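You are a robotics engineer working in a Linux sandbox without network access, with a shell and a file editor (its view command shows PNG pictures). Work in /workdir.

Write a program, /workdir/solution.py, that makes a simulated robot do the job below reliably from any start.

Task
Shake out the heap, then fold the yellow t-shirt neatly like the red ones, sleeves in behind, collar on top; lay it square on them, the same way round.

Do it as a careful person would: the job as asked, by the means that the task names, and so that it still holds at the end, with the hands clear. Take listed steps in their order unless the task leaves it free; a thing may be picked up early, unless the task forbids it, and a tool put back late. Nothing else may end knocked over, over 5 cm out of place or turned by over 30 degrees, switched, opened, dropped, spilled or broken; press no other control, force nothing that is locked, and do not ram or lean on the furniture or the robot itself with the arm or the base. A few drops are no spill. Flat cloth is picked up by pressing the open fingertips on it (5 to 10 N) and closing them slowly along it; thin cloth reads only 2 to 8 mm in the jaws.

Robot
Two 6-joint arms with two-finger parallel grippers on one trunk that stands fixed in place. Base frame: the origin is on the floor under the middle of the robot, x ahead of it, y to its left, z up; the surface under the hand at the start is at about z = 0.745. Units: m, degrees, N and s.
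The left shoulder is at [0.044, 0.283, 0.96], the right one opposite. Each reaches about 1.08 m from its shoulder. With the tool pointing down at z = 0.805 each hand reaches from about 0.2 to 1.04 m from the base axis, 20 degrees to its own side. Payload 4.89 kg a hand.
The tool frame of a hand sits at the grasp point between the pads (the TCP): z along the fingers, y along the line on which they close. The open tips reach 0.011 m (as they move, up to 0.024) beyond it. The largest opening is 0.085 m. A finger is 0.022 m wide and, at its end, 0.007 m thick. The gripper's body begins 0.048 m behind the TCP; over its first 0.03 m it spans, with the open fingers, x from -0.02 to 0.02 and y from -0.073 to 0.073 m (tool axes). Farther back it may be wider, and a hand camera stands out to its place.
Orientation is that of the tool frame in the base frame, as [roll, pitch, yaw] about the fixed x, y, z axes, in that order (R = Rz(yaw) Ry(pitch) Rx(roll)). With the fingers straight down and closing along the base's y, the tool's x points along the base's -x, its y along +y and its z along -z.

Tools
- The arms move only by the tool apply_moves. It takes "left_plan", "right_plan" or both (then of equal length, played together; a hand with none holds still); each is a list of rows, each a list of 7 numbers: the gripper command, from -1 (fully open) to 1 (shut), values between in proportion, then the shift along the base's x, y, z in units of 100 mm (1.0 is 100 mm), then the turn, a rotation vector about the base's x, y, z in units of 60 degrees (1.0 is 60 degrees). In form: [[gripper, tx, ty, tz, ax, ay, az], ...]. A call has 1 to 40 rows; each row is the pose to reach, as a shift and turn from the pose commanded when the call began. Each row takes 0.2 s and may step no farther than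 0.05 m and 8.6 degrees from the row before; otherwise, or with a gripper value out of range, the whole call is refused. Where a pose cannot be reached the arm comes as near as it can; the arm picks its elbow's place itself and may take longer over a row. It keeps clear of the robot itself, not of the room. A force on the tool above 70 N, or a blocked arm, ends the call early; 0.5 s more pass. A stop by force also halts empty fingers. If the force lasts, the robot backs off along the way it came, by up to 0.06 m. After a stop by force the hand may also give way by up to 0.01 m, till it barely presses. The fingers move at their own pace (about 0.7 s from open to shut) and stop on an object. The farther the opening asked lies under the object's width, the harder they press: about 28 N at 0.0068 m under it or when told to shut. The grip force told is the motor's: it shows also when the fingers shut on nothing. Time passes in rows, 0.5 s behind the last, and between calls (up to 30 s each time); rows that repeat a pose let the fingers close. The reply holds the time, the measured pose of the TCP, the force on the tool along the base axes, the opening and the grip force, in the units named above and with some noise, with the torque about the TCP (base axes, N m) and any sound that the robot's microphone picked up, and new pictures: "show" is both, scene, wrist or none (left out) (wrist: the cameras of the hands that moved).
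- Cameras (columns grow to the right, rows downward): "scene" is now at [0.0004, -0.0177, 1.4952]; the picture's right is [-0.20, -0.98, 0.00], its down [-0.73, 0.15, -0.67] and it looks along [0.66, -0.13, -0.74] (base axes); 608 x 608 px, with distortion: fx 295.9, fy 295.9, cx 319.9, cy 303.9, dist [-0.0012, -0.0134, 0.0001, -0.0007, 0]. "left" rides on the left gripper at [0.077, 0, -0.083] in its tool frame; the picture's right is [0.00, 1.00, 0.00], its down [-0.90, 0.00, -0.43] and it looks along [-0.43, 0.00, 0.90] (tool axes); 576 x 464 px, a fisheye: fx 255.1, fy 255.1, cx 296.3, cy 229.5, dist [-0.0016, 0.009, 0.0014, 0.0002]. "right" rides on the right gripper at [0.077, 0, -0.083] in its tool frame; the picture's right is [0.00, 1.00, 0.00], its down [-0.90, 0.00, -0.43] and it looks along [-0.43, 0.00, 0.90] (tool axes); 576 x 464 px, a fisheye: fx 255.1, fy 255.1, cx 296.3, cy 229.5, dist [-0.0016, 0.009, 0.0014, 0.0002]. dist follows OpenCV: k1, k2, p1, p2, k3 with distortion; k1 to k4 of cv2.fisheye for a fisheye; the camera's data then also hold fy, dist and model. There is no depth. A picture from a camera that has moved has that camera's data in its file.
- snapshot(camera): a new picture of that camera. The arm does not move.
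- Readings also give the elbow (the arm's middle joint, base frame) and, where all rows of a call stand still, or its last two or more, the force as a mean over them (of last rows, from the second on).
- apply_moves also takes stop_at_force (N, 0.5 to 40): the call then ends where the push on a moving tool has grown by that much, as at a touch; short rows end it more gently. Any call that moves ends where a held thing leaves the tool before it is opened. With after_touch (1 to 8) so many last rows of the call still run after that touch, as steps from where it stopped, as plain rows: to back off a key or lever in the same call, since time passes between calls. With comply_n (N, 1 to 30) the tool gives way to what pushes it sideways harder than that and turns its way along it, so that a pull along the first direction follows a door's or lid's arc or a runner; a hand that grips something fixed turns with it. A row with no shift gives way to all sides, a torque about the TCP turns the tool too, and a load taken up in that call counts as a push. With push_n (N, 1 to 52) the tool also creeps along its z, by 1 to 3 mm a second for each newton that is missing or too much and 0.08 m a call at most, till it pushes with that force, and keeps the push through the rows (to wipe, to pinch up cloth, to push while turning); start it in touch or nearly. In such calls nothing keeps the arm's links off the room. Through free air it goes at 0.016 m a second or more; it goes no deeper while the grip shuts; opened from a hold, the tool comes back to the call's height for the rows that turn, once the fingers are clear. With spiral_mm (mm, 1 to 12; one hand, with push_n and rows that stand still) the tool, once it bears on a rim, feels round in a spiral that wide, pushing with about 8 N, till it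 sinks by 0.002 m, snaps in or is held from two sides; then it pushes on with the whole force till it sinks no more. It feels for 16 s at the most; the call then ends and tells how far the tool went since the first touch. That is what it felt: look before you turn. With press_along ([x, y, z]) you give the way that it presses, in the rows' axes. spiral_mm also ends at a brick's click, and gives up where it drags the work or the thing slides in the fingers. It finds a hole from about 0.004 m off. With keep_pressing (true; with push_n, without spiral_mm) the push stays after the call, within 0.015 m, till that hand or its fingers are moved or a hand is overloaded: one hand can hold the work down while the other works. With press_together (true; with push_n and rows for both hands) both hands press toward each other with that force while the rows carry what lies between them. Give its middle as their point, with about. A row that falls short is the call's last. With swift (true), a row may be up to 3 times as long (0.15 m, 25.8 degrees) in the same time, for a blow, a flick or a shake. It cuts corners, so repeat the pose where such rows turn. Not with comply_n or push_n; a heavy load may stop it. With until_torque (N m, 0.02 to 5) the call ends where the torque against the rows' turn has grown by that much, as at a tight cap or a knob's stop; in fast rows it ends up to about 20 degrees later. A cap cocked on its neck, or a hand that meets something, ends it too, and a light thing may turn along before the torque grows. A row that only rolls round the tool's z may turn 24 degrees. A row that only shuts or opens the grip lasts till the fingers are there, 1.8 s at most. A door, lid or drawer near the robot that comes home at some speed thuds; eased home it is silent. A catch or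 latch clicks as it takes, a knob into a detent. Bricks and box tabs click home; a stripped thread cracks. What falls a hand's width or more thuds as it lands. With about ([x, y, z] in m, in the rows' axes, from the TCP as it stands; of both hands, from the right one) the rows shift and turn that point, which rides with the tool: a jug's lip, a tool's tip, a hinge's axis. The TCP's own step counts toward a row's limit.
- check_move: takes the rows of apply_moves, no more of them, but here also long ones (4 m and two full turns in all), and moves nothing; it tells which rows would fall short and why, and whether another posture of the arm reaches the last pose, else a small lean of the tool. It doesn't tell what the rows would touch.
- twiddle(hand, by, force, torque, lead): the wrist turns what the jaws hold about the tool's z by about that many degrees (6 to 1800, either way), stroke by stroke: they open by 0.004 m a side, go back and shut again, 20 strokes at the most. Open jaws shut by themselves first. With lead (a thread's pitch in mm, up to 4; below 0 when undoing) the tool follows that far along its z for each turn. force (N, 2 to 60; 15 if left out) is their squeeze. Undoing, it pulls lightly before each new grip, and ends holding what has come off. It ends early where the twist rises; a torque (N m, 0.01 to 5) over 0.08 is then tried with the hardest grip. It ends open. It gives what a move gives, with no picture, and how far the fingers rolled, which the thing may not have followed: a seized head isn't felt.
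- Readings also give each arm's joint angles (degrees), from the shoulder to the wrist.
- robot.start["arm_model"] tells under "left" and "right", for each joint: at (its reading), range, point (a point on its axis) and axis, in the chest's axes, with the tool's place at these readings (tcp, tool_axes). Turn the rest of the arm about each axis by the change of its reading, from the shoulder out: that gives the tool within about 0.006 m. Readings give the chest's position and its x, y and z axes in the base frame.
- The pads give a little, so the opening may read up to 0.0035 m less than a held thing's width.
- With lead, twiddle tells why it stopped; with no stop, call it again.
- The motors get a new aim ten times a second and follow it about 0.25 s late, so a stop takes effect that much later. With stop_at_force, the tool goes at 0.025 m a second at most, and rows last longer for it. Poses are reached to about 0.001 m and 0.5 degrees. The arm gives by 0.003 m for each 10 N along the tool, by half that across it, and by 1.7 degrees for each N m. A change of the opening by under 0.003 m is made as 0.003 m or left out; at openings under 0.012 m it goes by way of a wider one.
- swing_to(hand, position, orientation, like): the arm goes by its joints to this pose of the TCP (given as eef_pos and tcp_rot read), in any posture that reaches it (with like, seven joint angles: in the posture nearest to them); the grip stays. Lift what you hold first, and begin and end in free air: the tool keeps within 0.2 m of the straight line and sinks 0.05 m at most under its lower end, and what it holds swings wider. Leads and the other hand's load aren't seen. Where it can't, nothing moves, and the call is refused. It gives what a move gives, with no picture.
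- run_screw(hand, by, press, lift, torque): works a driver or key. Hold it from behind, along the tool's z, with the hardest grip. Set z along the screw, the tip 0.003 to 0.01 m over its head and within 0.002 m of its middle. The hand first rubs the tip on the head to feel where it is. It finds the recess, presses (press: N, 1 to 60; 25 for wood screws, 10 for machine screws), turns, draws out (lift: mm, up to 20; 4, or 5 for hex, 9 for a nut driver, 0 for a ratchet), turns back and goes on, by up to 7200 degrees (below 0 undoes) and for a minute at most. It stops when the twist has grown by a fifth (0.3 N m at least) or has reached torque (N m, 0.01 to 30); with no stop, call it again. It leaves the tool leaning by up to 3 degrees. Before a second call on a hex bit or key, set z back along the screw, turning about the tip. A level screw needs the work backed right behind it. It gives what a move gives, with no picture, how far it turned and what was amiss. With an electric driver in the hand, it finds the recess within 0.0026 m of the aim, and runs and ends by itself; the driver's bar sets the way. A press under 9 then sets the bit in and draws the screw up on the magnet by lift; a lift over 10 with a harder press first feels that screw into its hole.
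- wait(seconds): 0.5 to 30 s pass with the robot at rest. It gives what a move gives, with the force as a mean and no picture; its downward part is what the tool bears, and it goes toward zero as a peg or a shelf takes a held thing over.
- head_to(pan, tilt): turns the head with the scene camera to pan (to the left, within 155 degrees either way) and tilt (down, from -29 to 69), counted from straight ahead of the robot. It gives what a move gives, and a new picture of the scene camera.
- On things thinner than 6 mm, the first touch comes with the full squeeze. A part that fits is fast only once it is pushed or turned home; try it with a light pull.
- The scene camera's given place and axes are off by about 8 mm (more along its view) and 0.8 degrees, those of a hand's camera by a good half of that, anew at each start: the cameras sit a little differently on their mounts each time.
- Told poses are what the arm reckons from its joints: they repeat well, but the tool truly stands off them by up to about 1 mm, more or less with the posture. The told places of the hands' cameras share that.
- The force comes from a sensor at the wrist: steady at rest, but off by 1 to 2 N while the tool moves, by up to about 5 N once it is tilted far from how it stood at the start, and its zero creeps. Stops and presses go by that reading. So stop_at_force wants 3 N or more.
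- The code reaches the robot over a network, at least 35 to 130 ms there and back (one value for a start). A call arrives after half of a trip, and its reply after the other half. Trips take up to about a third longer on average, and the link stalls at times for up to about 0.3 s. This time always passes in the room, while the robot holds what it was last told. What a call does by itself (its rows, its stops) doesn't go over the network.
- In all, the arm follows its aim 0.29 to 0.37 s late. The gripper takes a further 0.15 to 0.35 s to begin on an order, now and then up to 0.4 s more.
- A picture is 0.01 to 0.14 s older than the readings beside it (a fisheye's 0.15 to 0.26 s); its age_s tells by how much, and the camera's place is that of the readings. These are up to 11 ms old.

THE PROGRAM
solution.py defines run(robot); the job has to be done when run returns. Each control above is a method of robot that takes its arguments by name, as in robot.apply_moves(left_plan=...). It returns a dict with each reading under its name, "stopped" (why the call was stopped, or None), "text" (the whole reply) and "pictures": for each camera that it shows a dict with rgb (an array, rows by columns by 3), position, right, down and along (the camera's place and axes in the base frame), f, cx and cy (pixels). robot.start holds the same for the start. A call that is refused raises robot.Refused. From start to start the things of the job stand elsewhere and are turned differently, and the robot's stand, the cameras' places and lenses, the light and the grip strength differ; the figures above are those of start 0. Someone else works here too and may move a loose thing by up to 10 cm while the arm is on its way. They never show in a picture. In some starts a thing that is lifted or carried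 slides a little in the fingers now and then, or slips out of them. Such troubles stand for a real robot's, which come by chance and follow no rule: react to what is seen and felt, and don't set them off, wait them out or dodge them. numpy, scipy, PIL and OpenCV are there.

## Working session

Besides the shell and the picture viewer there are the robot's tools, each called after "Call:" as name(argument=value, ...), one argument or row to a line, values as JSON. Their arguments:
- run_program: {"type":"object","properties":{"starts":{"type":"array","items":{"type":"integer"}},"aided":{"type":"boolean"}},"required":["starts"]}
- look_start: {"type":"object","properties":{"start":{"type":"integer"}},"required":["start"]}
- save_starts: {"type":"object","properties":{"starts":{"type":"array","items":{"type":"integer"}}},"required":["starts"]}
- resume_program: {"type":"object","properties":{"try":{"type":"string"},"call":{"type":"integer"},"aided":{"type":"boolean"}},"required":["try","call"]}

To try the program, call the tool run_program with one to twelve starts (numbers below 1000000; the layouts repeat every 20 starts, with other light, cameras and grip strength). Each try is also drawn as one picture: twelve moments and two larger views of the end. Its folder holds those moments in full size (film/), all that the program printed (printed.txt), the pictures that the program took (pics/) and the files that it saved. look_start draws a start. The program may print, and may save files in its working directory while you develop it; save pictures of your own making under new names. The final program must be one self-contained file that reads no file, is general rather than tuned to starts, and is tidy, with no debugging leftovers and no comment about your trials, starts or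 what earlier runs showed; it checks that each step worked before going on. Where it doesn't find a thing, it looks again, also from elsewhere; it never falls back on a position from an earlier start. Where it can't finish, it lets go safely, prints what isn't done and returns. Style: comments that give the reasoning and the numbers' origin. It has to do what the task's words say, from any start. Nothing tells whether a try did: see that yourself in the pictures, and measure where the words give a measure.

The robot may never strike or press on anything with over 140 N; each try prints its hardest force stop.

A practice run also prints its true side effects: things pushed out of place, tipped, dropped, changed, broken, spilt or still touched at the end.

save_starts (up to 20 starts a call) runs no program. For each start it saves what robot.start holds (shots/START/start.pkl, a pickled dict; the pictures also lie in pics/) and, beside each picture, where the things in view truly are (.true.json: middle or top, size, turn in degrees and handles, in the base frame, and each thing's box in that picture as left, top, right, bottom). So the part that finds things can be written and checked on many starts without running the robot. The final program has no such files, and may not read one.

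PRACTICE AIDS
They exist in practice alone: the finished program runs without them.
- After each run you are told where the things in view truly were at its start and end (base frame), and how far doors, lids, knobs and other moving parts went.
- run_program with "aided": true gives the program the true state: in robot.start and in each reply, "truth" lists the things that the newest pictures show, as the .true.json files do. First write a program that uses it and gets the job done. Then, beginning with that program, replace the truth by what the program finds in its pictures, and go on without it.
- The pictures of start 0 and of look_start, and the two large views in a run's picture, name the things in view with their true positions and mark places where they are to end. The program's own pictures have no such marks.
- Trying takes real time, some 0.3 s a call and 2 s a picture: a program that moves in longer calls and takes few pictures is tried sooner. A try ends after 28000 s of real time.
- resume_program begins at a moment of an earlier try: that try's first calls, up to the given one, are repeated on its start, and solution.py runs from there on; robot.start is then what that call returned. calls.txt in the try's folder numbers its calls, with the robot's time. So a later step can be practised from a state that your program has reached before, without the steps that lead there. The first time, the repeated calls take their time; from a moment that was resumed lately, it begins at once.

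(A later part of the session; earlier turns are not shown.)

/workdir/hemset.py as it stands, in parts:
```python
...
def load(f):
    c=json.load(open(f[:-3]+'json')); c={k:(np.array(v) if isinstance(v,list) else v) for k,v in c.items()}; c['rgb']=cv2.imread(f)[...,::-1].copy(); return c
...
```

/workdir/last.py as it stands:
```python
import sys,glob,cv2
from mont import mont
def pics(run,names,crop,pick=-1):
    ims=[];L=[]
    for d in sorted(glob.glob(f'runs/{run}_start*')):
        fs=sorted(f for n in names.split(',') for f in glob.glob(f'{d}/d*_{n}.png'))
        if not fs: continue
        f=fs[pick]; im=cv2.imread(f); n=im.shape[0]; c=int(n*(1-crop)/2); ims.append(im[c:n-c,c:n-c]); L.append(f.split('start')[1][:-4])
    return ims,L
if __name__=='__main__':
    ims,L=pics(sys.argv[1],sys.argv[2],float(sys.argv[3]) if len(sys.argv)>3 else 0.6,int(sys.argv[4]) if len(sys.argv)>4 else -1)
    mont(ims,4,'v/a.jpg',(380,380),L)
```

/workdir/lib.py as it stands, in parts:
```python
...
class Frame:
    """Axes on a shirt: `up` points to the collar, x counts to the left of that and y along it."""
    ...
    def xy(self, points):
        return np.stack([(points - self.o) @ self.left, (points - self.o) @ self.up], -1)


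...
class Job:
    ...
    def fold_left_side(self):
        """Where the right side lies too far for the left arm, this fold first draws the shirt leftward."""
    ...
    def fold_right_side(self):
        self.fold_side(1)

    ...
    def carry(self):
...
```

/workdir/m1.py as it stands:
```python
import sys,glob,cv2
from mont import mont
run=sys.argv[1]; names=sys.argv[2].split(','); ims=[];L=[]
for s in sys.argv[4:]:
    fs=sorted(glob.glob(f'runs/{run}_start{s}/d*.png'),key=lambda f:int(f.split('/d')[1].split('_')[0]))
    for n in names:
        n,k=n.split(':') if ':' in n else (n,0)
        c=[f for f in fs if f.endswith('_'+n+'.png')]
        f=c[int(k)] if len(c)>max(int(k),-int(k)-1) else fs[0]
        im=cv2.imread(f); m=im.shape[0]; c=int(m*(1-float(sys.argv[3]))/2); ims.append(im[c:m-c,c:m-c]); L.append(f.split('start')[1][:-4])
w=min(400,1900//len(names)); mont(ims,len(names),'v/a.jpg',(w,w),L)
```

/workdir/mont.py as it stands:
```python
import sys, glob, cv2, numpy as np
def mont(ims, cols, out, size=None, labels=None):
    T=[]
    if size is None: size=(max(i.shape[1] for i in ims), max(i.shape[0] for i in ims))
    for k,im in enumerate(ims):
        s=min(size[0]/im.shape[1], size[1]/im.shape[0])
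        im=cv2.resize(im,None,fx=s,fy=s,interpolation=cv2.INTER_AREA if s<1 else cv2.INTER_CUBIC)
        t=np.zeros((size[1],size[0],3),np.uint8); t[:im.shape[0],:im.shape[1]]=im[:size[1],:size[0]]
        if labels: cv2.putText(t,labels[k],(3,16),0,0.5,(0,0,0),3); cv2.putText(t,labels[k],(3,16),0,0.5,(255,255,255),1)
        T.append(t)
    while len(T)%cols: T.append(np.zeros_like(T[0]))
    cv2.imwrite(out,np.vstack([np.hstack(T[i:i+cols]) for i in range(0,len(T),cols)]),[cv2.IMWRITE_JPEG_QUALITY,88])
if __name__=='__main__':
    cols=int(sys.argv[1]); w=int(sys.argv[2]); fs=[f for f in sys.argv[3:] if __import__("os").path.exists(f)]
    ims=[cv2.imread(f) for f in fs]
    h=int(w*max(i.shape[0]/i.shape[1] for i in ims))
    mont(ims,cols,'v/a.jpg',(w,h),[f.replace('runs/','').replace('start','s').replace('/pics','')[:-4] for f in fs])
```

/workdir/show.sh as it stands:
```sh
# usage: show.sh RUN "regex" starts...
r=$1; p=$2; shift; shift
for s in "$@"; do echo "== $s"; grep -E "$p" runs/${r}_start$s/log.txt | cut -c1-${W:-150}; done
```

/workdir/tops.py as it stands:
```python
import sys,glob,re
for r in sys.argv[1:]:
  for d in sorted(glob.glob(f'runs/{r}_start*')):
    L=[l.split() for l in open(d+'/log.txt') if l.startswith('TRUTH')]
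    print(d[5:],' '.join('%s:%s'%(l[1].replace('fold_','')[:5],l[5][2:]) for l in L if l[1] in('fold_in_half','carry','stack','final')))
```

Call:
run_program(
  starts=[29,49,69,36,38,35,22,37,21,24,25,28],
  aided=true,
)

```text
start 29: the program ran to its end; ended at 296 s after 96 calls; force stops 0; side effects: none; picture: runs/031_start29/film.png
truly, at the start (base frame, m): yellow t-shirt middle [0.771, -0.343, 0.777], its own corners (two of the hem, then the upper outer ends) [[0.77, -0.282, 0.746], [0.799, -0.345, 0.746], [0.729, -0.441, 0.749], [0.729, -0.358, 0.746]], the middle of its top edge [0.735, -0.347, 0.804], 18% lying open
truly, at the end (base frame, m): yellow t-shirt middle [0.69, -0.855, 0.8], its own corners (two of the hem, then the upper outer ends) [[0.787, -0.769, 0.798], [0.813, -0.834, 0.797], [0.738, -0.965, 0.79], [0.671, -0.784, 0.809]], the middle of its top edge [0.792, -0.828, 0.81], 27% lying open; folded red t-shirt middle [0.709, -0.864, 0.776], turned -61.0 degrees; folded red t-shirt middle [0.711, -0.846, 0.755], turned -64.0 degrees
truly, parts that move: white mailer left inner wall turns from 90 (shut) to 0 (open) degrees: 0 at the start, 0 to 0 on the way, 0 at the end
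The yellow shirt lies folded on the pile.

start 49: the program ran to its end; ended at 370 s after 127 calls; force stops 0; side effects: none; picture: runs/031_start49/film.png
truly, at the start (base frame, m): yellow t-shirt middle [0.771, -0.343, 0.777], its own corners (two of the hem, then the upper outer ends) [[0.77, -0.282, 0.746], [0.799, -0.345, 0.746], [0.729, -0.441, 0.749], [0.729, -0.358, 0.746]], the middle of its top edge [0.735, -0.347, 0.804], 18% lying open; folded red t-shirt middle [0.703, -0.851, 0.776], turned -62.0 degrees; folded red t-shirt middle [0.709, -0.842, 0.755], turned -64.0 degrees
truly, at the end (base frame, m): yellow t-shirt middle [0.695, -0.38, 0.769], its own corners (two of the hem, then the upper outer ends) [[0.581, -0.336, 0.759], [0.726, -0.296, 0.747], [0.65, -0.458, 0.748], [0.823, -0.388, 0.75]], the middle of its top edge [0.716, -0.433, 0.747], 23% lying open; green shorts middle [1.101, -0.335, 0.776], its own corners (two of the hem, then the upper outer ends) [[1.138, -0.366, 0.746], [1.175, -0.269, 0.747], [0.984, -0.27, 0.747], [1.06, -0.389, 0.747]], the middle of its top edge [1.0, -0.422, 0.746], 22% lying open; folded red t-shirt middle [0.709, -0.842, 0.755], turned -64.0 degrees; folded red t-shirt middle [0.703, -0.851, 0.776], turned -62.0 degrees
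truly, parts that move: white mailer left inner wall turns from 90 (shut) to 0 (open) degrees: 0 at the start, 0 to 0 on the way, 0 at the end
Setback in carry: the shirt is not folded neatly
Setback in shake_out: the cloth lies out of reach
cut short

start 69: the program ran to its end; ended at 282 s after 99 calls; force stops 0; side effects: none; picture: runs/031_start69/film.png
truly, at the start (base frame, m): yellow t-shirt middle [0.771, -0.343, 0.777], its own corners (two of the hem, then the upper outer ends) [[0.77, -0.282, 0.746], [0.798, -0.345, 0.746], [0.728, -0.441, 0.749], [0.729, -0.358, 0.746]], the middle of its top edge [0.735, -0.347, 0.804], 18% lying open
truly, at the end (base frame, m): yellow t-shirt middle [0.697, -0.855, 0.801], its own corners (two of the hem, then the upper outer ends) [[0.783, -0.742, 0.793], [0.8, -0.85, 0.788], [0.713, -0.958, 0.803], [0.661, -0.74, 0.798]], the middle of its top edge [0.797, -0.829, 0.803], 27% lying open; folded red t-shirt middle [0.702, -0.851, 0.776], turned -62.0 degrees; folded red t-shirt middle [0.709, -0.842, 0.755], turned -64.0 degrees
truly, parts that move: white mailer left inner wall turns from 90 (shut) to 0 (open) degrees: 0 at the start, 0 to 0 on the way, 0 at the end
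The yellow shirt lies folded on the pile.

start 36: the program ran to its end; ended at 311 s after 106 calls; force stops 0; side effects: none; picture: runs/031_start36/film.png
truly, at the start (base frame, m): yellow t-shirt middle [0.75, 0.051, 0.777], its own corners (two of the hem, then the upper outer ends) [[0.695, 0.077, 0.746], [0.764, 0.075, 0.746], [0.819, -0.03, 0.749], [0.745, 0.006, 0.746]], the middle of its top edge [0.738, 0.018, 0.804], 18% lying open; switch base leaflet middle [0.648, 0.524, 1.213], turned -45.0 degrees
truly, at the end (base frame, m): yellow t-shirt middle [0.971, -0.354, 0.798], its own corners (two of the hem, then the upper outer ends) [[0.993, -0.23, 0.797], [1.099, -0.301, 0.806], [1.045, -0.369, 0.799], [0.918, -0.295, 0.8]], the middle of its top edge [1.022, -0.262, 0.793], 28% lying open; folded red t-shirt middle [0.98, -0.357, 0.776], turned -30.0 degrees; folded red t-shirt middle [0.969, -0.335, 0.755], turned -30.0 degrees
truly, parts that move: white mailer left wall top turns from 90 (shut) to 0 (open) degrees: 0 at the start, 0 to 0 on the way, 0 at the end; white mailer left inner wall turns from 90 (shut) to 0 (open) degrees: 0 at the start, 0 to 0 on the way, 0 at the end
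Setback in fold_left_side: a pinch caught no cloth
The yellow shirt lies folded on the pile.

start 38: the program ran to its end; ended at 223 s after 80 calls; force stops 0; side effects: none; picture: runs/031_start38/film.png
truly, at the start (base frame, m): yellow t-shirt middle [0.739, 0.029, 0.777], its own corners (two of the hem, then the upper outer ends) [[0.679, 0.039, 0.746], [0.746, 0.055, 0.746], [0.826, -0.032, 0.749], [0.745, -0.016, 0.746]], the middle of its top edge [0.735, -0.007, 0.804], 18% lying open; switch base leaflet middle [0.648, 0.524, 1.213], turned -45.0 degrees
truly, at the end (base frame, m): yellow t-shirt middle [0.931, -0.369, 0.8], its own corners (two of the hem, then the upper outer ends) [[0.999, -0.268, 0.792], [1.048, -0.382, 0.802], [0.969, -0.344, 0.791], [0.925, -0.282, 0.796]], the middle of its top edge [1.039, -0.317, 0.787], 30% lying open; folded red t-shirt middle [0.938, -0.377, 0.776], turned -63.0 degrees; folded red t-shirt middle [0.944, -0.369, 0.755], turned -66.0 degrees
truly, parts that move: white mailer left inner wall turns from 90 (shut) to 0 (open) degrees: 0 at the start, 0 to 0 on the way, 0 at the end
The yellow shirt lies folded on the pile.

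start 35: the program ran to its end; ended at 262 s after 104 calls; force stops 0; side effects: none; picture: runs/031_start35/film.png
truly, at the start (base frame, m): yellow t-shirt middle [0.744, -0.054, 0.777], its own corners (two of the hem, then the upper outer ends) [[0.708, -0.004, 0.746], [0.767, -0.041, 0.746], [0.763, -0.159, 0.749], [0.717, -0.091, 0.746]], the middle of its top edge [0.716, -0.077, 0.804], 18% lying open
truly, at the end (base frame, m): yellow t-shirt middle [0.68, -0.605, 0.798], its own corners (two of the hem, then the upper outer ends) [[0.815, -0.58, 0.797], [0.775, -0.7, 0.797], [0.678, -0.655, 0.792], [0.71, -0.567, 0.791]], the middle of its top edge [0.778, -0.64, 0.793], 29% lying open; folded red t-shirt middle [0.69, -0.613, 0.776], turned -103.0 degrees; folded red t-shirt middle [0.699, -0.61, 0.755], turned -106.0 degrees
truly, parts that move: white mailer left inner wall turns from 90 (shut) to 0 (open) degrees: 0 at the start, 0 to 0 on the way, 0 at the end
The yellow shirt lies folded on the pile.

start 22: the program ran to its end; ended at 282 s after 117 calls; force stops 0; side effects: none; picture: runs/031_start22/film.png
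truly, at the start (base frame, m): yellow t-shirt middle [0.743, -0.103, 0.777], its own corners (two of the hem, then the upper outer ends) [[0.712, -0.05, 0.746], [0.768, -0.091, 0.746], [0.753, -0.209, 0.749], [0.713, -0.137, 0.746]], the middle of its top edge [0.713, -0.123, 0.804], 18% lying open; folded red t-shirt middle [0.665, -0.529, 0.776], turned -116.0 degrees; folded red t-shirt middle [0.675, -0.525, 0.755], turned -118.0 degrees
truly, at the end (base frame, m): yellow t-shirt middle [0.666, -0.509, 0.794], its own corners (two of the hem, then the upper outer ends) [[0.829, -0.484, 0.785], [0.736, -0.628, 0.8], [0.661, -0.522, 0.792], [0.683, -0.454, 0.792]], the middle of its top edge [0.766, -0.55, 0.793], 31% lying open; folded red t-shirt middle [0.665, -0.531, 0.776], turned -116.0 degrees; folded red t-shirt middle [0.676, -0.524, 0.755], turned -118.0 degrees
truly, parts that move: white mailer left inner wall turns from 90 (shut) to 0 (open) degrees: 0 at the start, 0 to 0 on the way, 0 at the end
The yellow shirt lies folded on the pile.

start 37: the program ran to its end; ended at 230 s after 94 calls; force stops 0; side effects: none; picture: runs/031_start37/film.png
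truly, at the start (base frame, m): yellow t-shirt middle [0.747, -0.134, 0.777], its own corners (two of the hem, then the upper outer ends) [[0.738, -0.074, 0.746], [0.774, -0.133, 0.746], [0.717, -0.237, 0.748], [0.706, -0.155, 0.746]], the middle of its top edge [0.712, -0.142, 0.804], 18% lying open; switch base leaflet middle [1.029, 0.262, 1.213], turned -90.0 degrees
truly, at the end (base frame, m): yellow t-shirt middle [0.627, -0.598, 0.799], its own corners (two of the hem, then the upper outer ends) [[0.744, -0.524, 0.795], [0.727, -0.644, 0.801], [0.661, -0.643, 0.795], [0.619, -0.563, 0.809]], the middle of its top edge [0.735, -0.582, 0.794], 28% lying open; folded red t-shirt middle [0.635, -0.618, 0.776], turned -89.0 degrees; folded red t-shirt middle [0.646, -0.622, 0.755], turned -93.0 degrees
truly, parts that move: white mailer left inner wall turns from 90 (shut) to 0 (open) degrees: 0 at the start, 0 to 0 on the way, 0 at the end
Setback in square_up: the pinch has not taken all the layers
The yellow shirt lies folded on the pile.

start 21: the program ran to its end; ended at 286 s after 112 calls; force stops 0; side effects: none; picture: runs/031_start21/film.png
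truly, at the start (base frame, m): yellow t-shirt middle [0.79, 0.119, 0.777], its own corners (two of the hem, then the upper outer ends) [[0.768, 0.176, 0.746], [0.817, 0.126, 0.746], [0.784, 0.012, 0.749], [0.756, 0.09, 0.746]], the middle of its top edge [0.758, 0.103, 0.804], 18% lying open
truly, at the end (base frame, m): yellow t-shirt middle [0.673, -0.456, 0.797], its own corners (two of the hem, then the upper outer ends) [[0.83, -0.401, 0.784], [0.773, -0.539, 0.797], [0.692, -0.475, 0.792], [0.649, -0.382, 0.799]], the middle of its top edge [0.774, -0.467, 0.792], 30% lying open; folded red t-shirt middle [0.676, -0.448, 0.776], turned -102.0 degrees; folded red t-shirt middle [0.686, -0.451, 0.755], turned -105.0 degrees
truly, parts that move: white mailer left inner wall turns from 90 (shut) to 0 (open) degrees: 0 at the start, 0 to 0 on the way, 0 at the end
The yellow shirt lies folded on the pile.

start 24: the program ran to its end; ended at 263 s after 100 calls; force stops 0; side effects: none; picture: runs/031_start24/film.png
truly, at the start (base frame, m): yellow t-shirt middle [0.601, -0.05, 0.777], its own corners (two of the hem, then the upper outer ends) [[0.591, 0.01, 0.746], [0.628, -0.048, 0.746], [0.574, -0.153, 0.748], [0.561, -0.072, 0.746]], the middle of its top edge [0.566, -0.059, 0.804], 18% lying open; switch base leaflet middle [0.879, 0.362, 1.213], turned -90.0 degrees
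truly, at the end (base frame, m): yellow t-shirt middle [0.48, -0.557, 0.797], its own corners (two of the hem, then the upper outer ends) [[0.621, -0.558, 0.79], [0.556, -0.652, 0.795], [0.504, -0.584, 0.794], [0.491, -0.544, 0.791]], the middle of its top edge [0.593, -0.582, 0.791], 29% lying open; folded red t-shirt middle [0.479, -0.57, 0.776], turned -114.0 degrees; folded red t-shirt middle [0.489, -0.566, 0.755], turned -117.0 degrees
truly, parts that move: white mailer left inner wall turns from 90 (shut) to 0 (open) degrees: 0 at the start, 0 to 0 on the way, 0 at the end
The yellow shirt lies folded on the pile.

start 25: the program ran to its end; ended at 380 s after 146 calls; force stops 0; side effects: child tee is still touched; picture: runs/031_start25/film.png
truly, at the start (base frame, m): yellow t-shirt middle [0.602, 0.034, 0.777], its own corners (two of the hem, then the upper outer ends) [[0.575, 0.089, 0.746], [0.627, 0.044, 0.746], [0.605, -0.072, 0.748], [0.57, 0.003, 0.746]], the middle of its top edge [0.571, 0.016, 0.804], 18% lying open; folded red t-shirt middle [0.551, -0.432, 0.776], turned -72.0 degrees; folded red t-shirt middle [0.56, -0.419, 0.755], turned -74.0 degrees; switch base leaflet middle [0.929, 0.412, 1.213], turned -90.0 degrees
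truly, at the end (base frame, m): yellow t-shirt middle [0.647, -0.124, 0.757], its own corners (two of the hem, then the upper outer ends) [[0.781, 0.024, 0.758], [0.75, -0.096, 0.764], [0.562, -0.236, 0.783], [0.463, -0.055, 0.757]], the middle of its top edge [0.496, -0.194, 0.761], 49% lying open; green shorts middle [0.951, 0.014, 0.776], its own corners (two of the hem, then the upper outer ends) [[0.988, -0.017, 0.746], [1.025, 0.08, 0.747], [0.834, 0.08, 0.747], [0.909, -0.039, 0.747]], the middle of its top edge [0.85, -0.072, 0.746], 22% lying open; folded red t-shirt middle [0.56, -0.419, 0.755], turned -74.0 degrees; folded red t-shirt middle [0.551, -0.432, 0.776], turned -72.0 degrees
truly, parts that move: white mailer left inner wall turns from 90 (shut) to 0 (open) degrees: 0 at the start, 0 to 0 on the way, 0 at the end
Setback in carry: the shirt is not folded neatly
cut short

start 28: the program ran to its end; ended at 254 s after 102 calls; force stops 0; side effects: none; picture: runs/031_start28/film.png
truly, at the start (base frame, m): yellow t-shirt middle [0.538, 0.04, 0.777], its own corners (two of the hem, then the upper outer ends) [[0.513, 0.096, 0.746], [0.563, 0.048, 0.746], [0.536, -0.067, 0.749], [0.504, 0.009, 0.746]], the middle of its top edge [0.506, 0.023, 0.804], 18% lying open; switch base leaflet middle [0.829, 0.412, 1.213], turned -90.0 degrees; folded red t-shirt middle [0.455, -0.507, 0.776], turned -75.0 degrees; folded red t-shirt middle [0.465, -0.494, 0.755], turned -78.0 degrees
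truly, at the end (base frame, m): yellow t-shirt middle [0.447, -0.508, 0.797], its own corners (two of the hem, then the upper outer ends) [[0.559, -0.44, 0.798], [0.567, -0.572, 0.795], [0.484, -0.554, 0.792], [0.431, -0.441, 0.795]], the middle of its top edge [0.553, -0.467, 0.795], 30% lying open; folded red t-shirt middle [0.455, -0.507, 0.776], turned -75.0 degrees; folded red t-shirt middle [0.465, -0.494, 0.755], turned -78.0 degrees
truly, parts that move: white mailer left inner wall turns from 90 (shut) to 0 (open) degrees: 0 at the start, 0 to 0 on the way, 0 at the end
The yellow shirt lies folded on the pile.
```

```bash
cd /workdir && python3 last.py 031 final 0.8; cat fin.py; python3 fin.py 031; python3 tops.py 031; grep -H "TRUTH pat" runs/031_*/log.txt | cut -c1-70
```

```text
import sys,glob,re,ast,numpy as np
for r in sys.argv[1:]:
  for d in sorted(glob.glob(f'runs/{r}_start*')):
    L=open(d+'/log.txt').read().split('\n')
    tr=[l for l in L if l.startswith('TRUTH final')]; tk=[l for l in L if l.startswith('tracked')]; pk=[l for l in L if l.startswith('packet')]; off=[l for l in L if l.startswith('  off')]
    if not tr or not tk or not off: continue
    o,up=[np.array(ast.literal_eval(x)) for x in re.findall(r'\[[^\]]*\]',tk[-1])]
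    red=re.findall(r'RED (\[[^\]]*\])',' '.join(L)); ot=np.array(ast.literal_eval(red[-1]))
    left=np.array([-up[1],up[0]]); box=np.array(ast.literal_eval(tr[-1].split('box ')[1])); neck=np.array(ast.literal_eval(re.findall(r'\]\] (\[[^\]]*\]) box',tr[-1])[0]))
    xy=lambda p:np.c_[(p[...,:2]-ot)@left,(p[...,:2]-ot)@up]
    q=xy(box); print(d[5:],'err',(o-ot).round(3),'x',q[:,0].min().round(3),q[:,0].max().round(3),'y',q[:,1].min().round(3),q[:,1].max().round(3),'neck',xy(neck[None])[0].round(3),tr[-1].split()[5],'|',' '.join(pk[-1].split()[3:10]),off[-1][2:])
031_start21 err [0.005 0.   ] x -0.118 0.101 y -0.11 0.13 neck [0.002 0.098] 0.823 | -1.26 [0.241, 0.239] out 0.014 fill 0.929 off 0.018 [-0.001, 0.001]
031_start22 err [-0.001  0.009] x -0.094 0.131 y -0.114 0.121 neck [0.026 0.097] 0.822 | 0.193 [0.224, 0.233] out 0.006 fill 0.975 off 0.017 [0.007, -0.0]
031_start24 err [0.    0.005] x -0.096 0.111 y -0.111 0.116 neck [0.037 0.108] 0.824 | 3.186 [0.222, 0.234] out 0.007 fill 0.932 off 0.024 [0.008, 0.003]
031_start28 err [-0.004 -0.003] x -0.111 0.101 y -0.118 0.12 neck [0.016 0.104] 0.826 | -1.88 [0.228, 0.233] out 0.005 fill 0.944 off 0.016 [0.001, -0.001]
031_start29 err [-0.005  0.003] x -0.081 0.127 y -0.117 0.112 neck [-0.006  0.09 ] 0.827 | -4.062 [0.215, 0.226] out 0.008 fill 0.927 off 0.021 [0.011, -0.002]
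031_start35 err [-0.005  0.   ] x -0.103 0.126 y -0.118 0.108 neck [-0.001  0.092] 0.824 | 0.612 [0.231, 0.229] out 0.004 fill 0.954 off 0.021 [0.007, -0.002]
031_start36 err [-0.002  0.003] x -0.109 0.122 y -0.114 0.113 neck [0.014 0.103] 0.824 | -0.275 [0.227, 0.23] out 0.005 fill 0.961 off 0.013 [0.006, -0.003]
031_start37 err [-0.003  0.   ] x -0.099 0.126 y -0.116 0.109 neck [0.042 0.098] 0.822 | 6.115 [0.213, 0.233] out 0.006 fill 0.979 off 0.028 [0.013, -0.001]
031_start38 err [-0.001 -0.001] x -0.101 0.137 y -0.117 0.11 neck [0.008 0.117] 0.822 | 1.369 [0.236, 0.236] out 0.008 fill 0.936 off 0.031 [0.014, -0.001]
031_start69 err [-0.002  0.001] x -0.105 0.116 y -0.103 0.1 neck [-0.02   0.095] 0.836 | 3.876 [0.232, 0.223] out 0.004 fill 0.919 off 0.022 [-0.002, 0.006]
031_start21 in_ha:791 carry:79 stack:823 stack:823 final:823
031_start22 in_ha:785 carry:793 stack:818 stack:822 final:822
031_start24 in_ha:795 carry:789 stack:824 final:824
031_start25 in_ha:788 carry:798
031_start28 in_ha:782 carry:792 stack:826 final:826
031_start29 in_ha:786 carry:792 stack:783 stack:827 final:827
031_start35 in_ha:782 carry:79 stack:813 stack:822 stack:824 final:824
031_start36 in_ha:788 carry:793 stack:816 stack:817 stack:824 final:824
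031_start37 in_ha:783 carry:782 stack:822 stack:822 final:822
031_start38 in_ha:785 carry:799 stack:822 final:822
031_start49 in_ha:781 carry:816
031_start69 in_ha:79 in_ha:79 carry:783 stack:782 stack:836 final:836
runs/031_start21/log.txt:TRUTH pat open 0.29 top 0.82 [[0.83, -0.401, 
runs/031_start21/log.txt:TRUTH pat open 0.3 top 0.822 [[0.83, -0.402, 
runs/031_start21/log.txt:TRUTH pat open 0.3 top 0.82 [[0.83, -0.401, 0
runs/031_start21/log.txt:TRUTH patted open 0.3 top 0.82 [[0.83, -0.401
runs/031_start22/log.txt:TRUTH pat open 0.3 top 0.819 [[0.828, -0.486,
runs/031_start22/log.txt:TRUTH pat open 0.31 top 0.816 [[0.829, -0.484
runs/031_start22/log.txt:TRUTH pat open 0.31 top 0.812 [[0.829, -0.484
runs/031_start22/log.txt:TRUTH patted open 0.31 top 0.812 [[0.829, -0.
runs/031_start24/log.txt:TRUTH pat open 0.29 top 0.818 [[0.62, -0.558,
runs/031_start24/log.txt:TRUTH pat open 0.29 top 0.818 [[0.62, -0.558,
runs/031_start24/log.txt:TRUTH pat open 0.29 top 0.818 [[0.621, -0.558
runs/031_start24/log.txt:TRUTH patted open 0.29 top 0.818 [[0.621, -0.
runs/031_start28/log.txt:TRUTH pat open 0.3 top 0.826 [[0.559, -0.44, 
runs/031_start28/log.txt:TRUTH pat open 0.3 top 0.826 [[0.559, -0.44, 
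runs/031_start28/log.txt:TRUTH pat open 0.3 top 0.814 [[0.559, -0.44, 
runs/031_start28/log.txt:TRUTH patted open 0.3 top 0.814 [[0.559, -0.4
```

View /workdir/v/a.jpg

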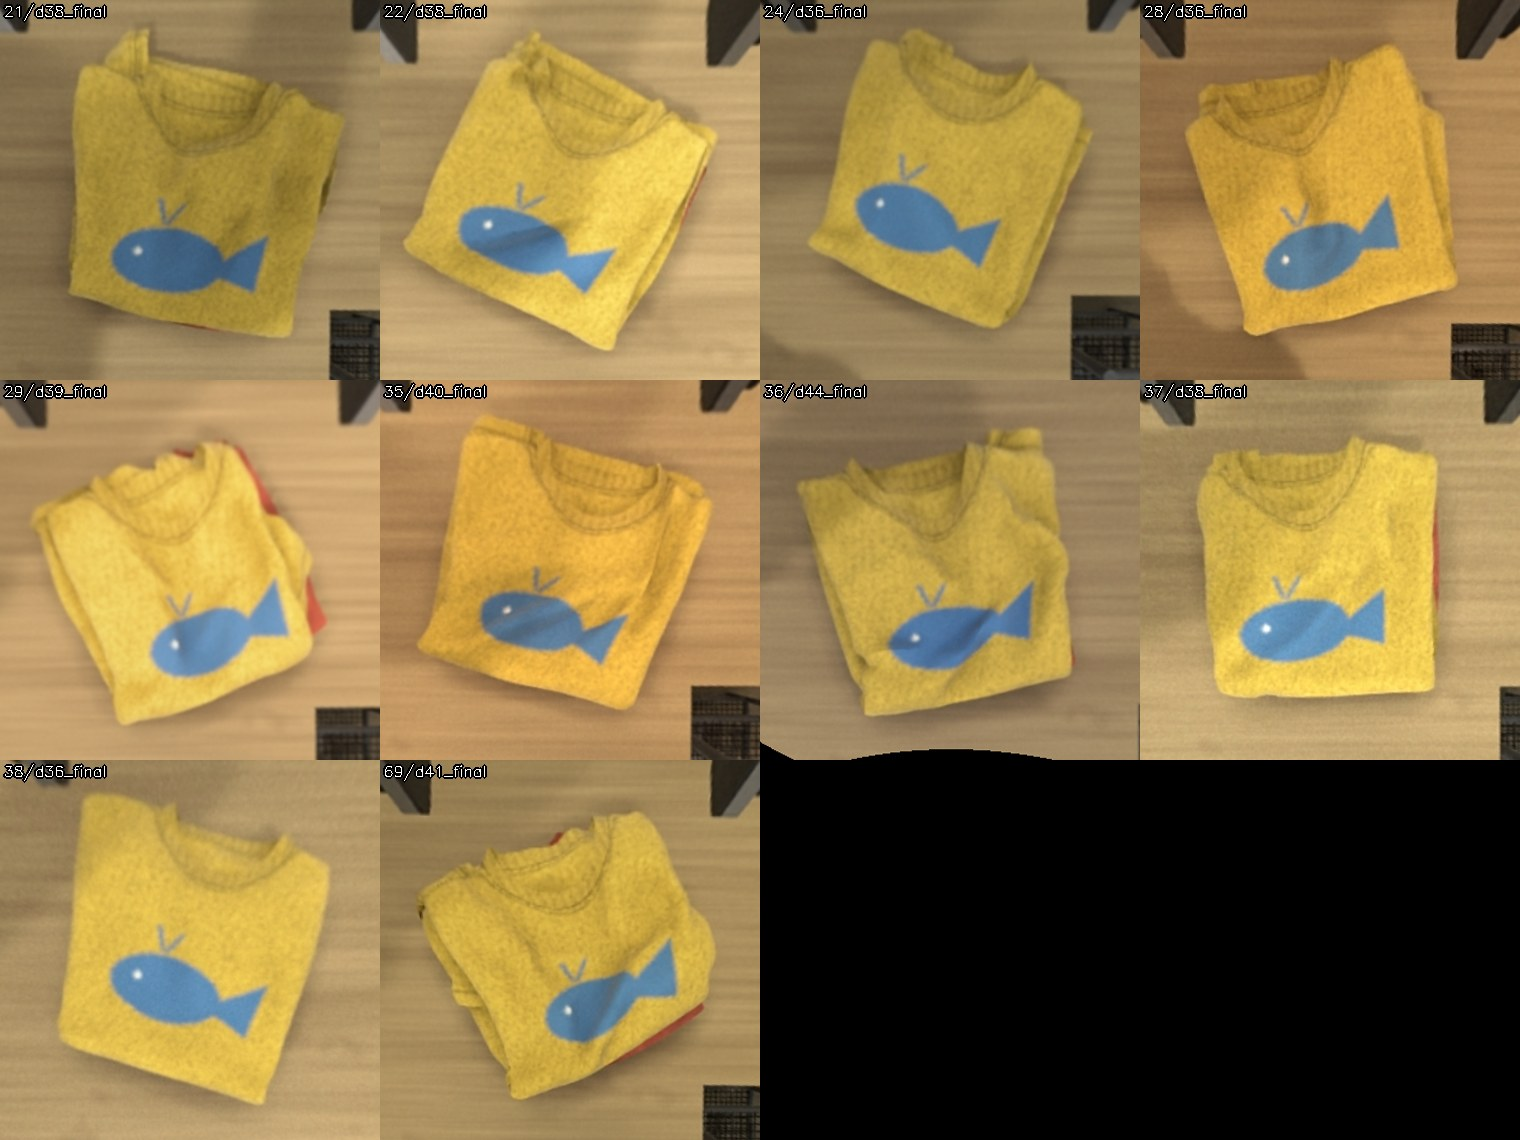

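```bash
cd /workdir && W=170 sh show.sh 031 "^  trim|^refit|^strip|^  pull|^packet" 21 22 24 25 28 29 35 36 37 38 49 69 | sed -E 's/^strip \[[^]]*\] \[[^]]*\]/strip/; s/^packet \[[^]]*\]/packet/' | awk '/^==/{printf "\n%s", $0; n=0; next} /^packet/{if(n++)next} {printf " |%s", $0}' | sed 's/  */ /g'; python3 m1.py 031 trim:0,trim:1,fold_right_side:0,fold_in_half:-1,carry:0 0.8 21 22 24 25 37 49
```

```text
== 21 | pull 0.0 | trim -1 0.019 [0.0, 0.0] |refit -0.01 1.606 | trim 1 0.013 [0.0, 0.0] |strip [0.203, 0.499] [0.201, 0.211, 0.217, 0.217, 0.204, 0.193, 0.19, 0.181] 0.11 | pull 0 |packet 17.185 [0.218, 0.237] out 0.004 fill 0.972 print [0.013, -0.059]
== 22 | pull 0.0 | trim -1 0.006 [0.0, 0.0] |refit -0.008 1.516 | trim 1 0.014 [0.0, 0.0] |strip [0.184, 0.486] [0.189, 0.196, 0.195, 0.186, 0.177, 0.168, 0.165, 0.16] 0.107 | pull 0 |packet 23.317 [0.205, 0.234] out 0.007 fill 0.98 print [0.004, -0.056]
== 24 | pull 0.0 | trim -1 0.012 [0.0, 0.0] |refit -0.01 1.217 | trim 1 0.014 [0.0, 0.0] |strip [0.189, 0.485] [0.214, 0.213, 0.209, 0.201, 0.193, 0.177, 0.167, 0.162] 0.112 | pull 0 |packet 21.728 [0.212, 0.228] out 0.011 fill 0.986 print [0.013, -0.046]
== 25 | pull 0.0 | trim -1 0.013 [0.0, 0.0] |refit -0.01 1.966 | trim 1 0.011 [0.0, 0.0] |strip [0.19, 0.489] [0.202, 0.214, 0.214, 0.204, 0.194, 0.176, 0.168, 0.16] 0.11 | pull 0 |packet -11.462 [0.212, 0.247] out 0.019 fill 0.915 print [0.006, -0.043]
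== 28 | pull 0.0 | trim -1 0.007 [0.0, 0.0] |refit -0.004 1.762 | trim 1 0.013 [0.0, 0.0] |strip [0.204, 0.488] [0.21, 0.223, 0.221, 0.213, 0.205, 0.194, 0.189, 0.187] 0.117 | pull 0 |packet -9.888 [0.223, 0.222] out 0.008 fill 0.98 print [0.011, -0.037]
== 29 | pull 0.048 | trim -1 0.021 [-5.657, -5.657] |refit -0.006 1.168 | trim 1 -0.009 [-0.0, -16.0] |strip [0.185, 0.483] [0.208, 0.208, 0.202, 0.196, 0.184, 0.17, 0.178, 0.146] 0.11 | pull 0.035 |packet -26.615 [0.211, 0.233] out 0.008 fill 0.973 print [-0.007, -0.059]
== 35 | pull 0.0 | trim -1 0.007 [0.0, 0.0] |refit -0.01 1.582 | trim 1 0.012 [0.0, 0.0] |strip [0.2, 0.494] [0.217, 0.216, 0.213, 0.209, 0.201, 0.191, 0.187, 0.182] 0.111 | pull 0 |packet 14.731 [0.214, 0.233] out 0.011 fill 0.988 print [0.007, -0.052]
== 36 | pull 0.0 | pull 0.0 | trim -1 0.018 [0.0, 0.0] |refit -0.01 1.39 | trim 1 0.017 [0.0, 0.0] |strip [0.193, 0.493] [0.208, 0.213, 0.209, 0.199, 0.188, 0.177, 0.169, 0.164] 0.11 | pull 0 |packet -25.846 [0.21, 0.229] out 0.007 fill 0.992 print [0.008, -0.048]
== 37 | pull 0.0 | trim -1 0.014 [0.0, 0.0] |refit -0.003 0.219 | trim 1 0.007 [0.0, 0.0] |strip [0.21, 0.49] [0.22, 0.226, 0.226, 0.216, 0.21, 0.202, 0.192, 0.192] 0.115 | pull 0 |packet 3.587 [0.224, 0.238] out 0.005 fill 0.969 print [0.012, -0.049]
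== 38 | pull 0.0 | trim -1 0.012 [0.0, 0.0] |refit -0.008 1.833 | trim 1 0.022 [0.0, 0.0] |strip [0.199, 0.494] [0.218, 0.22, 0.216, 0.208, 0.2, 0.184, 0.18, 0.178] 0.112 | pull 0 |packet 17.165 [0.22, 0.24] out 0.013 fill 0.957 print [-0.001, -0.033]
== 49 | pull 0.057 | trim -1 0.008 [0.0, 0.0] |refit -0.003 0.689 | trim 1 0.0 [-0.0, -16.0] | trim 1 0.002 [0.0, 0.0] |strip [0.212, 0.5] [0.196, 0.21, 0.214, 0.214, 0.21, 0.212, 0.232, 0.192] 0.121 | pull 0 |packet -25.884 [0.277, 0.227] out 0.02 fill 0.85 print [-0.004, -0.05]
== 69 | pull 0.053 | trim -1 0.008 [0.0, 0.0] |refit -0.001 0.713 | trim 1 0.005 [-0.0, -16.0] |strip [0.215, 0.49] [0.192, 0.21, 0.22, 0.226, 0.22, 0.21, 0.218, 0.198] 0.115 |strip [0.218, 0.49] [0.208, 0.217, 0.224, 0.226, 0.22, 0.213, 0.22, 0.202] 0.115 | pull 0.07 |packet -27.653 [0.223, 0.234] out 0.004 fill 0.976 print [-0.002, -0.057]
```

View /workdir/v/a.jpg

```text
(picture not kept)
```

```bash
cd /workdir && cat > neck.py <<'EOF'
import sys,glob,re,ast,pickle
from lib import *
def frame(f):
    c,v=pickle.load(open(f,'rb'))['sheet']; return Frame(v['o'],v['up'])
for r in sys.argv[1:]:
  for d in sorted(glob.glob(f'runs/{r}_start*')):
    L=open(d+'/log.txt').read().split('\n'); out=[]
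    def neck(tag,i=0):
        t=[l for l in L if l.startswith('TRUTH '+tag)]
        return np.array(ast.literal_eval(re.findall(r'\]\] (\[[^\]]*\]) box',t[i])[0]))[:2]
    try:
        A=frame(sorted(glob.glob(d+'/state*fold_left_side.pkl'))[0]); B=frame(sorted(glob.glob(d+'/state*fold_right_side.pkl'))[0]); C=frame(sorted(glob.glob(d+'/state*carry.pkl'))[0])
    except IndexError: continue
    st=[l for l in L if l.startswith('strip')][0]; w=ast.literal_eval(re.findall(r'\[[^\]]*\]',st)[3])
    print(d[5:],'flat %.3f  after1 old %.3f refit %.3f  strip(refit axes) %.3f strip %.3f'%(A.xy(neck('fold_left'))[0],A.xy(neck('fold_right'))[0],B.xy(neck('fold_right'))[0],B.xy(neck('fold_in'))[0],C.xy(neck('fold_in'))[0]),w[0],w[2],w[-2:])
EOF
python3 neck.py 029 030 031
```

```text
029_start20 flat 0.007  after1 old 0.002 refit -0.003  strip(refit axes) -0.005 strip 0.006 0.214 0.224 [0.216, 0.214]
029_start21 flat -0.005  after1 old -0.010 refit -0.011  strip(refit axes) -0.019 strip -0.011 0.21 0.219 [0.216, 0.213]
029_start22 flat 0.003  after1 old -0.006 refit -0.001  strip(refit axes) -0.001 strip 0.004 0.201 0.214 [0.203, 0.202]
029_start23 flat -0.001  after1 old -0.009 refit -0.006  strip(refit axes) -0.011 strip -0.004 0.197 0.211 [0.2, 0.194]
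029_start24 flat -0.007  after1 old -0.014 refit -0.010  strip(refit axes) -0.012 strip -0.012 0.196 0.205 [0.203, 0.203]
029_start35 flat -0.002  after1 old -0.010 refit -0.009  strip(refit axes) -0.008 strip -0.003 0.21 0.214 [0.201, 0.203]
029_start36 flat -0.009  after1 old -0.017 refit -0.002  strip(refit axes) 0.044 strip -0.004 0.208 0.228 [0.188, 0.176]
029_start55 flat -0.019  after1 old -0.024 refit -0.013  strip(refit axes) -0.018 strip -0.020 0.185 0.204 [0.195, 0.189]
029_start75 flat -0.009  after1 old -0.013 refit -0.011  strip(refit axes) -0.012 strip -0.011 0.2 0.21 [0.204, 0.204]
030_start20 flat -0.012  after1 old -0.014 refit -0.014  strip(refit axes) -0.033 strip -0.017 0.193 0.208 [0.197, 0.193]
030_start22 flat -0.004  after1 old -0.005 refit -0.009  strip(refit axes) 0.004 strip -0.004 0.203 0.215 [0.199, 0.195]
030_start23 flat -0.011  after1 old -0.014 refit -0.020  strip(refit axes) -0.039 strip -0.019 0.208 0.208 [0.178, 0.174]
030_start29 flat -0.002  after1 old -0.079 refit -0.009  strip(refit axes) -0.002 strip -0.003 0.206 0.198 [0.19, 0.192]
030_start37 flat -0.012  after1 old -0.018 refit -0.025  strip(refit axes) -0.011 strip -0.018 0.219 0.225 [0.204, 0.202]
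030_start38 flat 0.014  after1 old -0.048 refit 0.009  strip(refit axes) -0.016 strip 0.000 0.162 0.186 [0.192, 0.189]
030_start49 flat -0.004  after1 old -0.075 refit -0.005  strip(refit axes) -0.003 strip -0.009 0.212 0.23 [0.205, 0.203]
030_start55 flat -0.007  after1 old -0.008 refit -0.007  strip(refit axes) 0.002 strip -0.000 0.188 0.204 [0.191, 0.185]
030_start56 flat 0.002  after1 old -0.045 refit 0.024  strip(refit axes) -0.018 strip -0.006 0.18 0.196 [0.197, 0.195]
030_start69 flat 0.003  after1 old -0.063 refit -0.005  strip(refit axes) 0.003 strip 0.008 0.214 0.226 [0.242, 0.212]
031_start21 flat -0.011  after1 old 0.008 refit 0.009  strip(refit axes) -0.016 strip -0.017 0.201 0.217 [0.19, 0.181]
031_start22 flat 0.000  after1 old 0.003 refit 0.003  strip(refit axes) -0.045 strip 0.008 0.189 0.195 [0.165, 0.16]
031_start24 flat -0.010  after1 old -0.007 refit -0.004  strip(refit axes) -0.030 strip -0.003 0.214 0.209 [0.167, 0.162]
031_start25 flat -0.005  after1 old 0.002 refit 0.001  strip(refit axes) -0.013 strip -0.003 0.202 0.214 [0.168, 0.16]
031_start28 flat -0.003  after1 old -0.005 refit -0.011  strip(refit axes) -0.003 strip 0.004 0.21 0.221 [0.189, 0.187]
031_start29 flat -0.001  after1 old -0.036 refit 0.012  strip(refit axes) 0.010 strip 0.015 0.208 0.202 [0.178, 0.146]
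031_start35 flat -0.006  after1 old -0.011 refit -0.010  strip(refit axes) -0.004 strip 0.003 0.217 0.213 [0.187, 0.182]
031_start36 flat 0.006  after1 old 0.038 refit 0.040  strip(refit axes) -0.047 strip 0.010 0.208 0.209 [0.169, 0.164]
031_start37 flat -0.008  after1 old -0.012 refit -0.010  strip(refit axes) -0.001 strip -0.008 0.22 0.226 [0.192, 0.192]
031_start38 flat -0.002  after1 old -0.003 refit -0.006  strip(refit axes) -0.004 strip 0.013 0.218 0.216 [0.18, 0.178]
031_start49 flat 0.000  after1 old -0.059 refit -0.003  strip(refit axes) -0.002 strip -0.001 0.196 0.214 [0.232, 0.192]
031_start69 flat 0.000  after1 old -0.055 refit -0.004  strip(refit axes) -0.006 strip -0.004 0.192 0.22 [0.218, 0.198]
```

```bash
cd /workdir && for s in 49 25; do echo == $s; sed -n '/STEP fold_in_half/,/STEP carry/p' runs/031_start$s/log.txt | grep -v TRUTH | cut -c1-200; done; python3 m1.py 031 fold_left_side:0,fold_right_side:0,fold_in_half:0,hem:0,hem:1,carry:0 0.8 29 49 69 25
```

```text
== 49
STEP fold_in_half 208.0
strip [0.93, -0.331] [-1.0, 0.031] [0.212, 0.5] [0.196, 0.21, 0.214, 0.214, 0.21, 0.212, 0.232, 0.192] 0.121
  choice 0.233 0.033 ['left', 'right'] {} skew 0.0
   mv68 t=212.9 r=1068 16 ('l', [0.4701, -0.2287, 0.844], [0, -10], [-0.3, 0.6, 0.6], 0.0396) ('r', [0.4613, -0.3927, 0.843], [0, 10], [-0.2, 0.0, 1.0], 0.04)  
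  aim [0.01, -0.006]
  aim [0.001, -0.005]
   mv69 t=214.0 r=1069 1 ('l', [0.4807, -0.2351, 0.8012], [0, -10], [-0.2, 0.0, 0.7], 0.0396) ('r', [0.4616, -0.398, 0.8], [0, 10], [-0.4, -0.5, 0.8], 0.04)  
   mv70 t=215.9 r=1079 2 ('l', [0.4808, -0.2351, 0.7727], [0, -10], [-0.9, 0.2, 3.9], 0.04) ('r', [0.4617, -0.3979, 0.7718], [0, 10], [-0.9, 0.1, 5.9], 0.04)  
   mv71 t=216.8 r=1087 1 ('l', [0.4809, -0.2352, 0.7723], [0, -10], [-1.0, 0.2, 6.1], 0.04) ('r', [0.462, -0.398, 0.7716], [0, 10], [-1.2, 0.5, 6.4], 0.0404)  
   mv72 t=222.5 r=1149 1 ('l', [0.4817, -0.2348, 0.7735], [0, -10], [1.4, 0.0, 7.6], 0.0028) ('r', [0.4635, -0.3983, 0.7731], [0, 10], [1.6, -0.1, 10.9], 0.0048)  
  pull 0
   mv73 t=227.6 r=1204 14 ('l', [0.8124, -0.2391, 0.8731], [17, -30], [-0.6, -0.2, 0.4], 0.0024) ('r', [0.8121, -0.405, 0.8795], [0, 0], [-0.7, -0.1, 0.0], 0.0044)  
  hem -0.01 -0.073 -0.078
  hem -0.009 0.115 0.077
   mv74 t=229.4 r=1223 5 ('l', [0.8511, -0.2605, 0.7822], [33, -33], [-0.5, -0.1, 4.2], 0.0024) ('r', [0.8595, -0.4276, 0.7889], [0, 0], [-1.0, 0.0, 3.8], 0.0044)  
   mv75 t=231.0 r=1242 1 ('l', [0.8516, -0.2607, 0.7946], [33, -33], [0.3, -0.2, 0.8], 0.0216) ('r', [0.8596, -0.4275, 0.7878], [0, 0], [-0.5, -0.2, 0.7], 0.0216)  
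   strain 2.504 3 {'lspan': (2.3, 1)}
   mv76 t=232.0 r=1252 3 ('l', [0.8843, -0.2609, 0.7947], [33, -33], [-0.2, 0.1, 1.1], 0.0216) ('r', [0.8996, -0.4285, 0.7875], [0, 0], [-0.2, 0.1, 0.1], 0.0216)  SHORT
clock: 232.0
left_eef_pos: [0.8843, -0.2609, 0.7947]
left_tcp_rot: [-142.0, -29.7, -102.2]
left_wrist_force: [-0.2, 0.1, 1.1]
left_torque: [-0.01, 0.06, 0.03]
left_gripper_width: 0.0216
left_gripper_force: 0.1
left_joint angles: [30.0, 94.4, 0.0, 1.3, 141.5, 79.4, 122.7]
left_elbow: [0.4238, 0.2021, 0.928]
left hand out of reach, approached as far as the arm can: row 1 (row 1: joint 3 at its end (1 is at the shoulder); short by 0.007 m and 0.0 degrees)
right_eef_pos: [0.8996, -0.4285, 0.7875]
right_tcp_rot: [-179.9, 0.2, -91.7]
right_wrist_force: [-0.2, 0.1, 0.1]
right_torque: [-0.02, -0.02, -0.01]
right_gripper_width: 0.0216
right_gripper_force: 0.4
right_joint angles: [-9.8, 59.2, 0.0, 52.9, 112.2, 89.8, -98.1]
right_elbow: [0.4211, -0.476, 1.1771]
left joints allow a turn about the tool's z of: [290.0, -50.0]
right joints allow a turn about the tool's z of: [270.0, -70.0]
chest position: [0.0001, 0.0, 0.9599]
chest axes: [[1.0, 0.0, -0.0002], [0.0, 1.0, 0.0], [0.0002, 0.0, 1.0]]
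head pan, tilt: [-14.6, 49.7]
STEP carry 232.0
== 25
STEP fold_in_half 149.6
strip [0.796, -0.077] [-1.0, -0.012] [0.19, 0.489] [0.202, 0.214, 0.214, 0.204, 0.194, 0.176, 0.168, 0.16] 0.11
  choice 0.115 0.005 ['left', 'right'] {} skew 0.0
   mv59 t=153.9 r=895 12 ('l', [0.3317, -0.0162, 0.8447], [0, -5], [0.2, 0.7, -0.6], 0.0408) ('r', [0.346, -0.1453, 0.8449], [0, 5], [-0.6, -0.7, 0.9], 0.0404)   RED [0.551, -0.432]
  aim [0.008, -0.004]
  aim [0.002, -0.001]
   mv60 t=155.0 r=897 2 ('l', [0.3398, -0.0201, 0.801], [0, -5], [0.2, 0.0, -0.3], 0.0408) ('r', [0.3475, -0.1455, 0.8003], [0, 5], [-0.5, -0.7, 1.3], 0.0404)   RED [0.551, -0.432]
   mv61 t=156.9 r=905 2 ('l', [0.34, -0.0199, 0.7718], [0, -5], [-0.3, 0.2, 2.1], 0.0408) ('r', [0.3483, -0.1452, 0.7712], [0, 5], [-1.5, 0.0, 4.2], 0.0404)   RED [0.551, -0.432]
   mv62 t=157.7 r=911 1 ('l', [0.34, -0.0201, 0.7713], [0, -5], [-0.5, 0.4, 5.2], 0.0408) ('r', [0.3484, -0.1452, 0.7709], [0, 5], [-1.0, -0.4, 6.6], 0.0404)   RED [0.551, -0.432]
   mv63 t=163.3 r=966 1 ('l', [0.3407, -0.0208, 0.7728], [0, -5], [-0.2, 1.1, 7.2], 0.0052) ('r', [0.349, -0.1451, 0.7726], [0, 5], [-0.7, -0.5, 9.2], 0.0044)   RED [0.551, -0.432]
  pull 0
   mv64 t=167.4 r=1008 14 ('l', [0.6812, -0.0153, 0.878], [0, -8], [-0.3, 1.0, -0.1], 0.0023) ('r', [0.6839, -0.1431, 0.8762], [0, 8], [-0.5, 0.3, 0.1], 0.0044)   RED [0.551, -0.432]
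  hem -0.004 -0.102 -0.06
  hem -0.011 0.104 0.061
   mv65 t=169.2 r=1025 5 ('l', [0.7297, -0.0162, 0.7886], [6, -6], [0.7, 0.4, -0.1], 0.0023) ('r', [0.7272, -0.1429, 0.7891], [0, 8], [-0.1, 0.0, 1.6], 0.0044)   RED [0.551, -0.432]
   mv66 t=170.6 r=1040 1 ('l', [0.7299, -0.0162, 0.7913], [6, -6], [0.3, 0.3, -1.5], 0.0224) ('r', [0.7274, -0.1429, 0.7896], [0, 8], [-0.8, 0.0, 1.4], 0.0224)   RED [0.551, -0.432]
   mv67 t=172.2 r=1054 4 ('l', [0.791, -0.018, 0.8059], [16, 0], [-0.3, 1.0, -0.6], 0.0224) ('r', [0.7927, -0.1421, 0.8043], [0, 8], [-1.1, 0.0, 1.5], 0.0224)   RED [0.551, -0.432]
STEP carry 172.2
```

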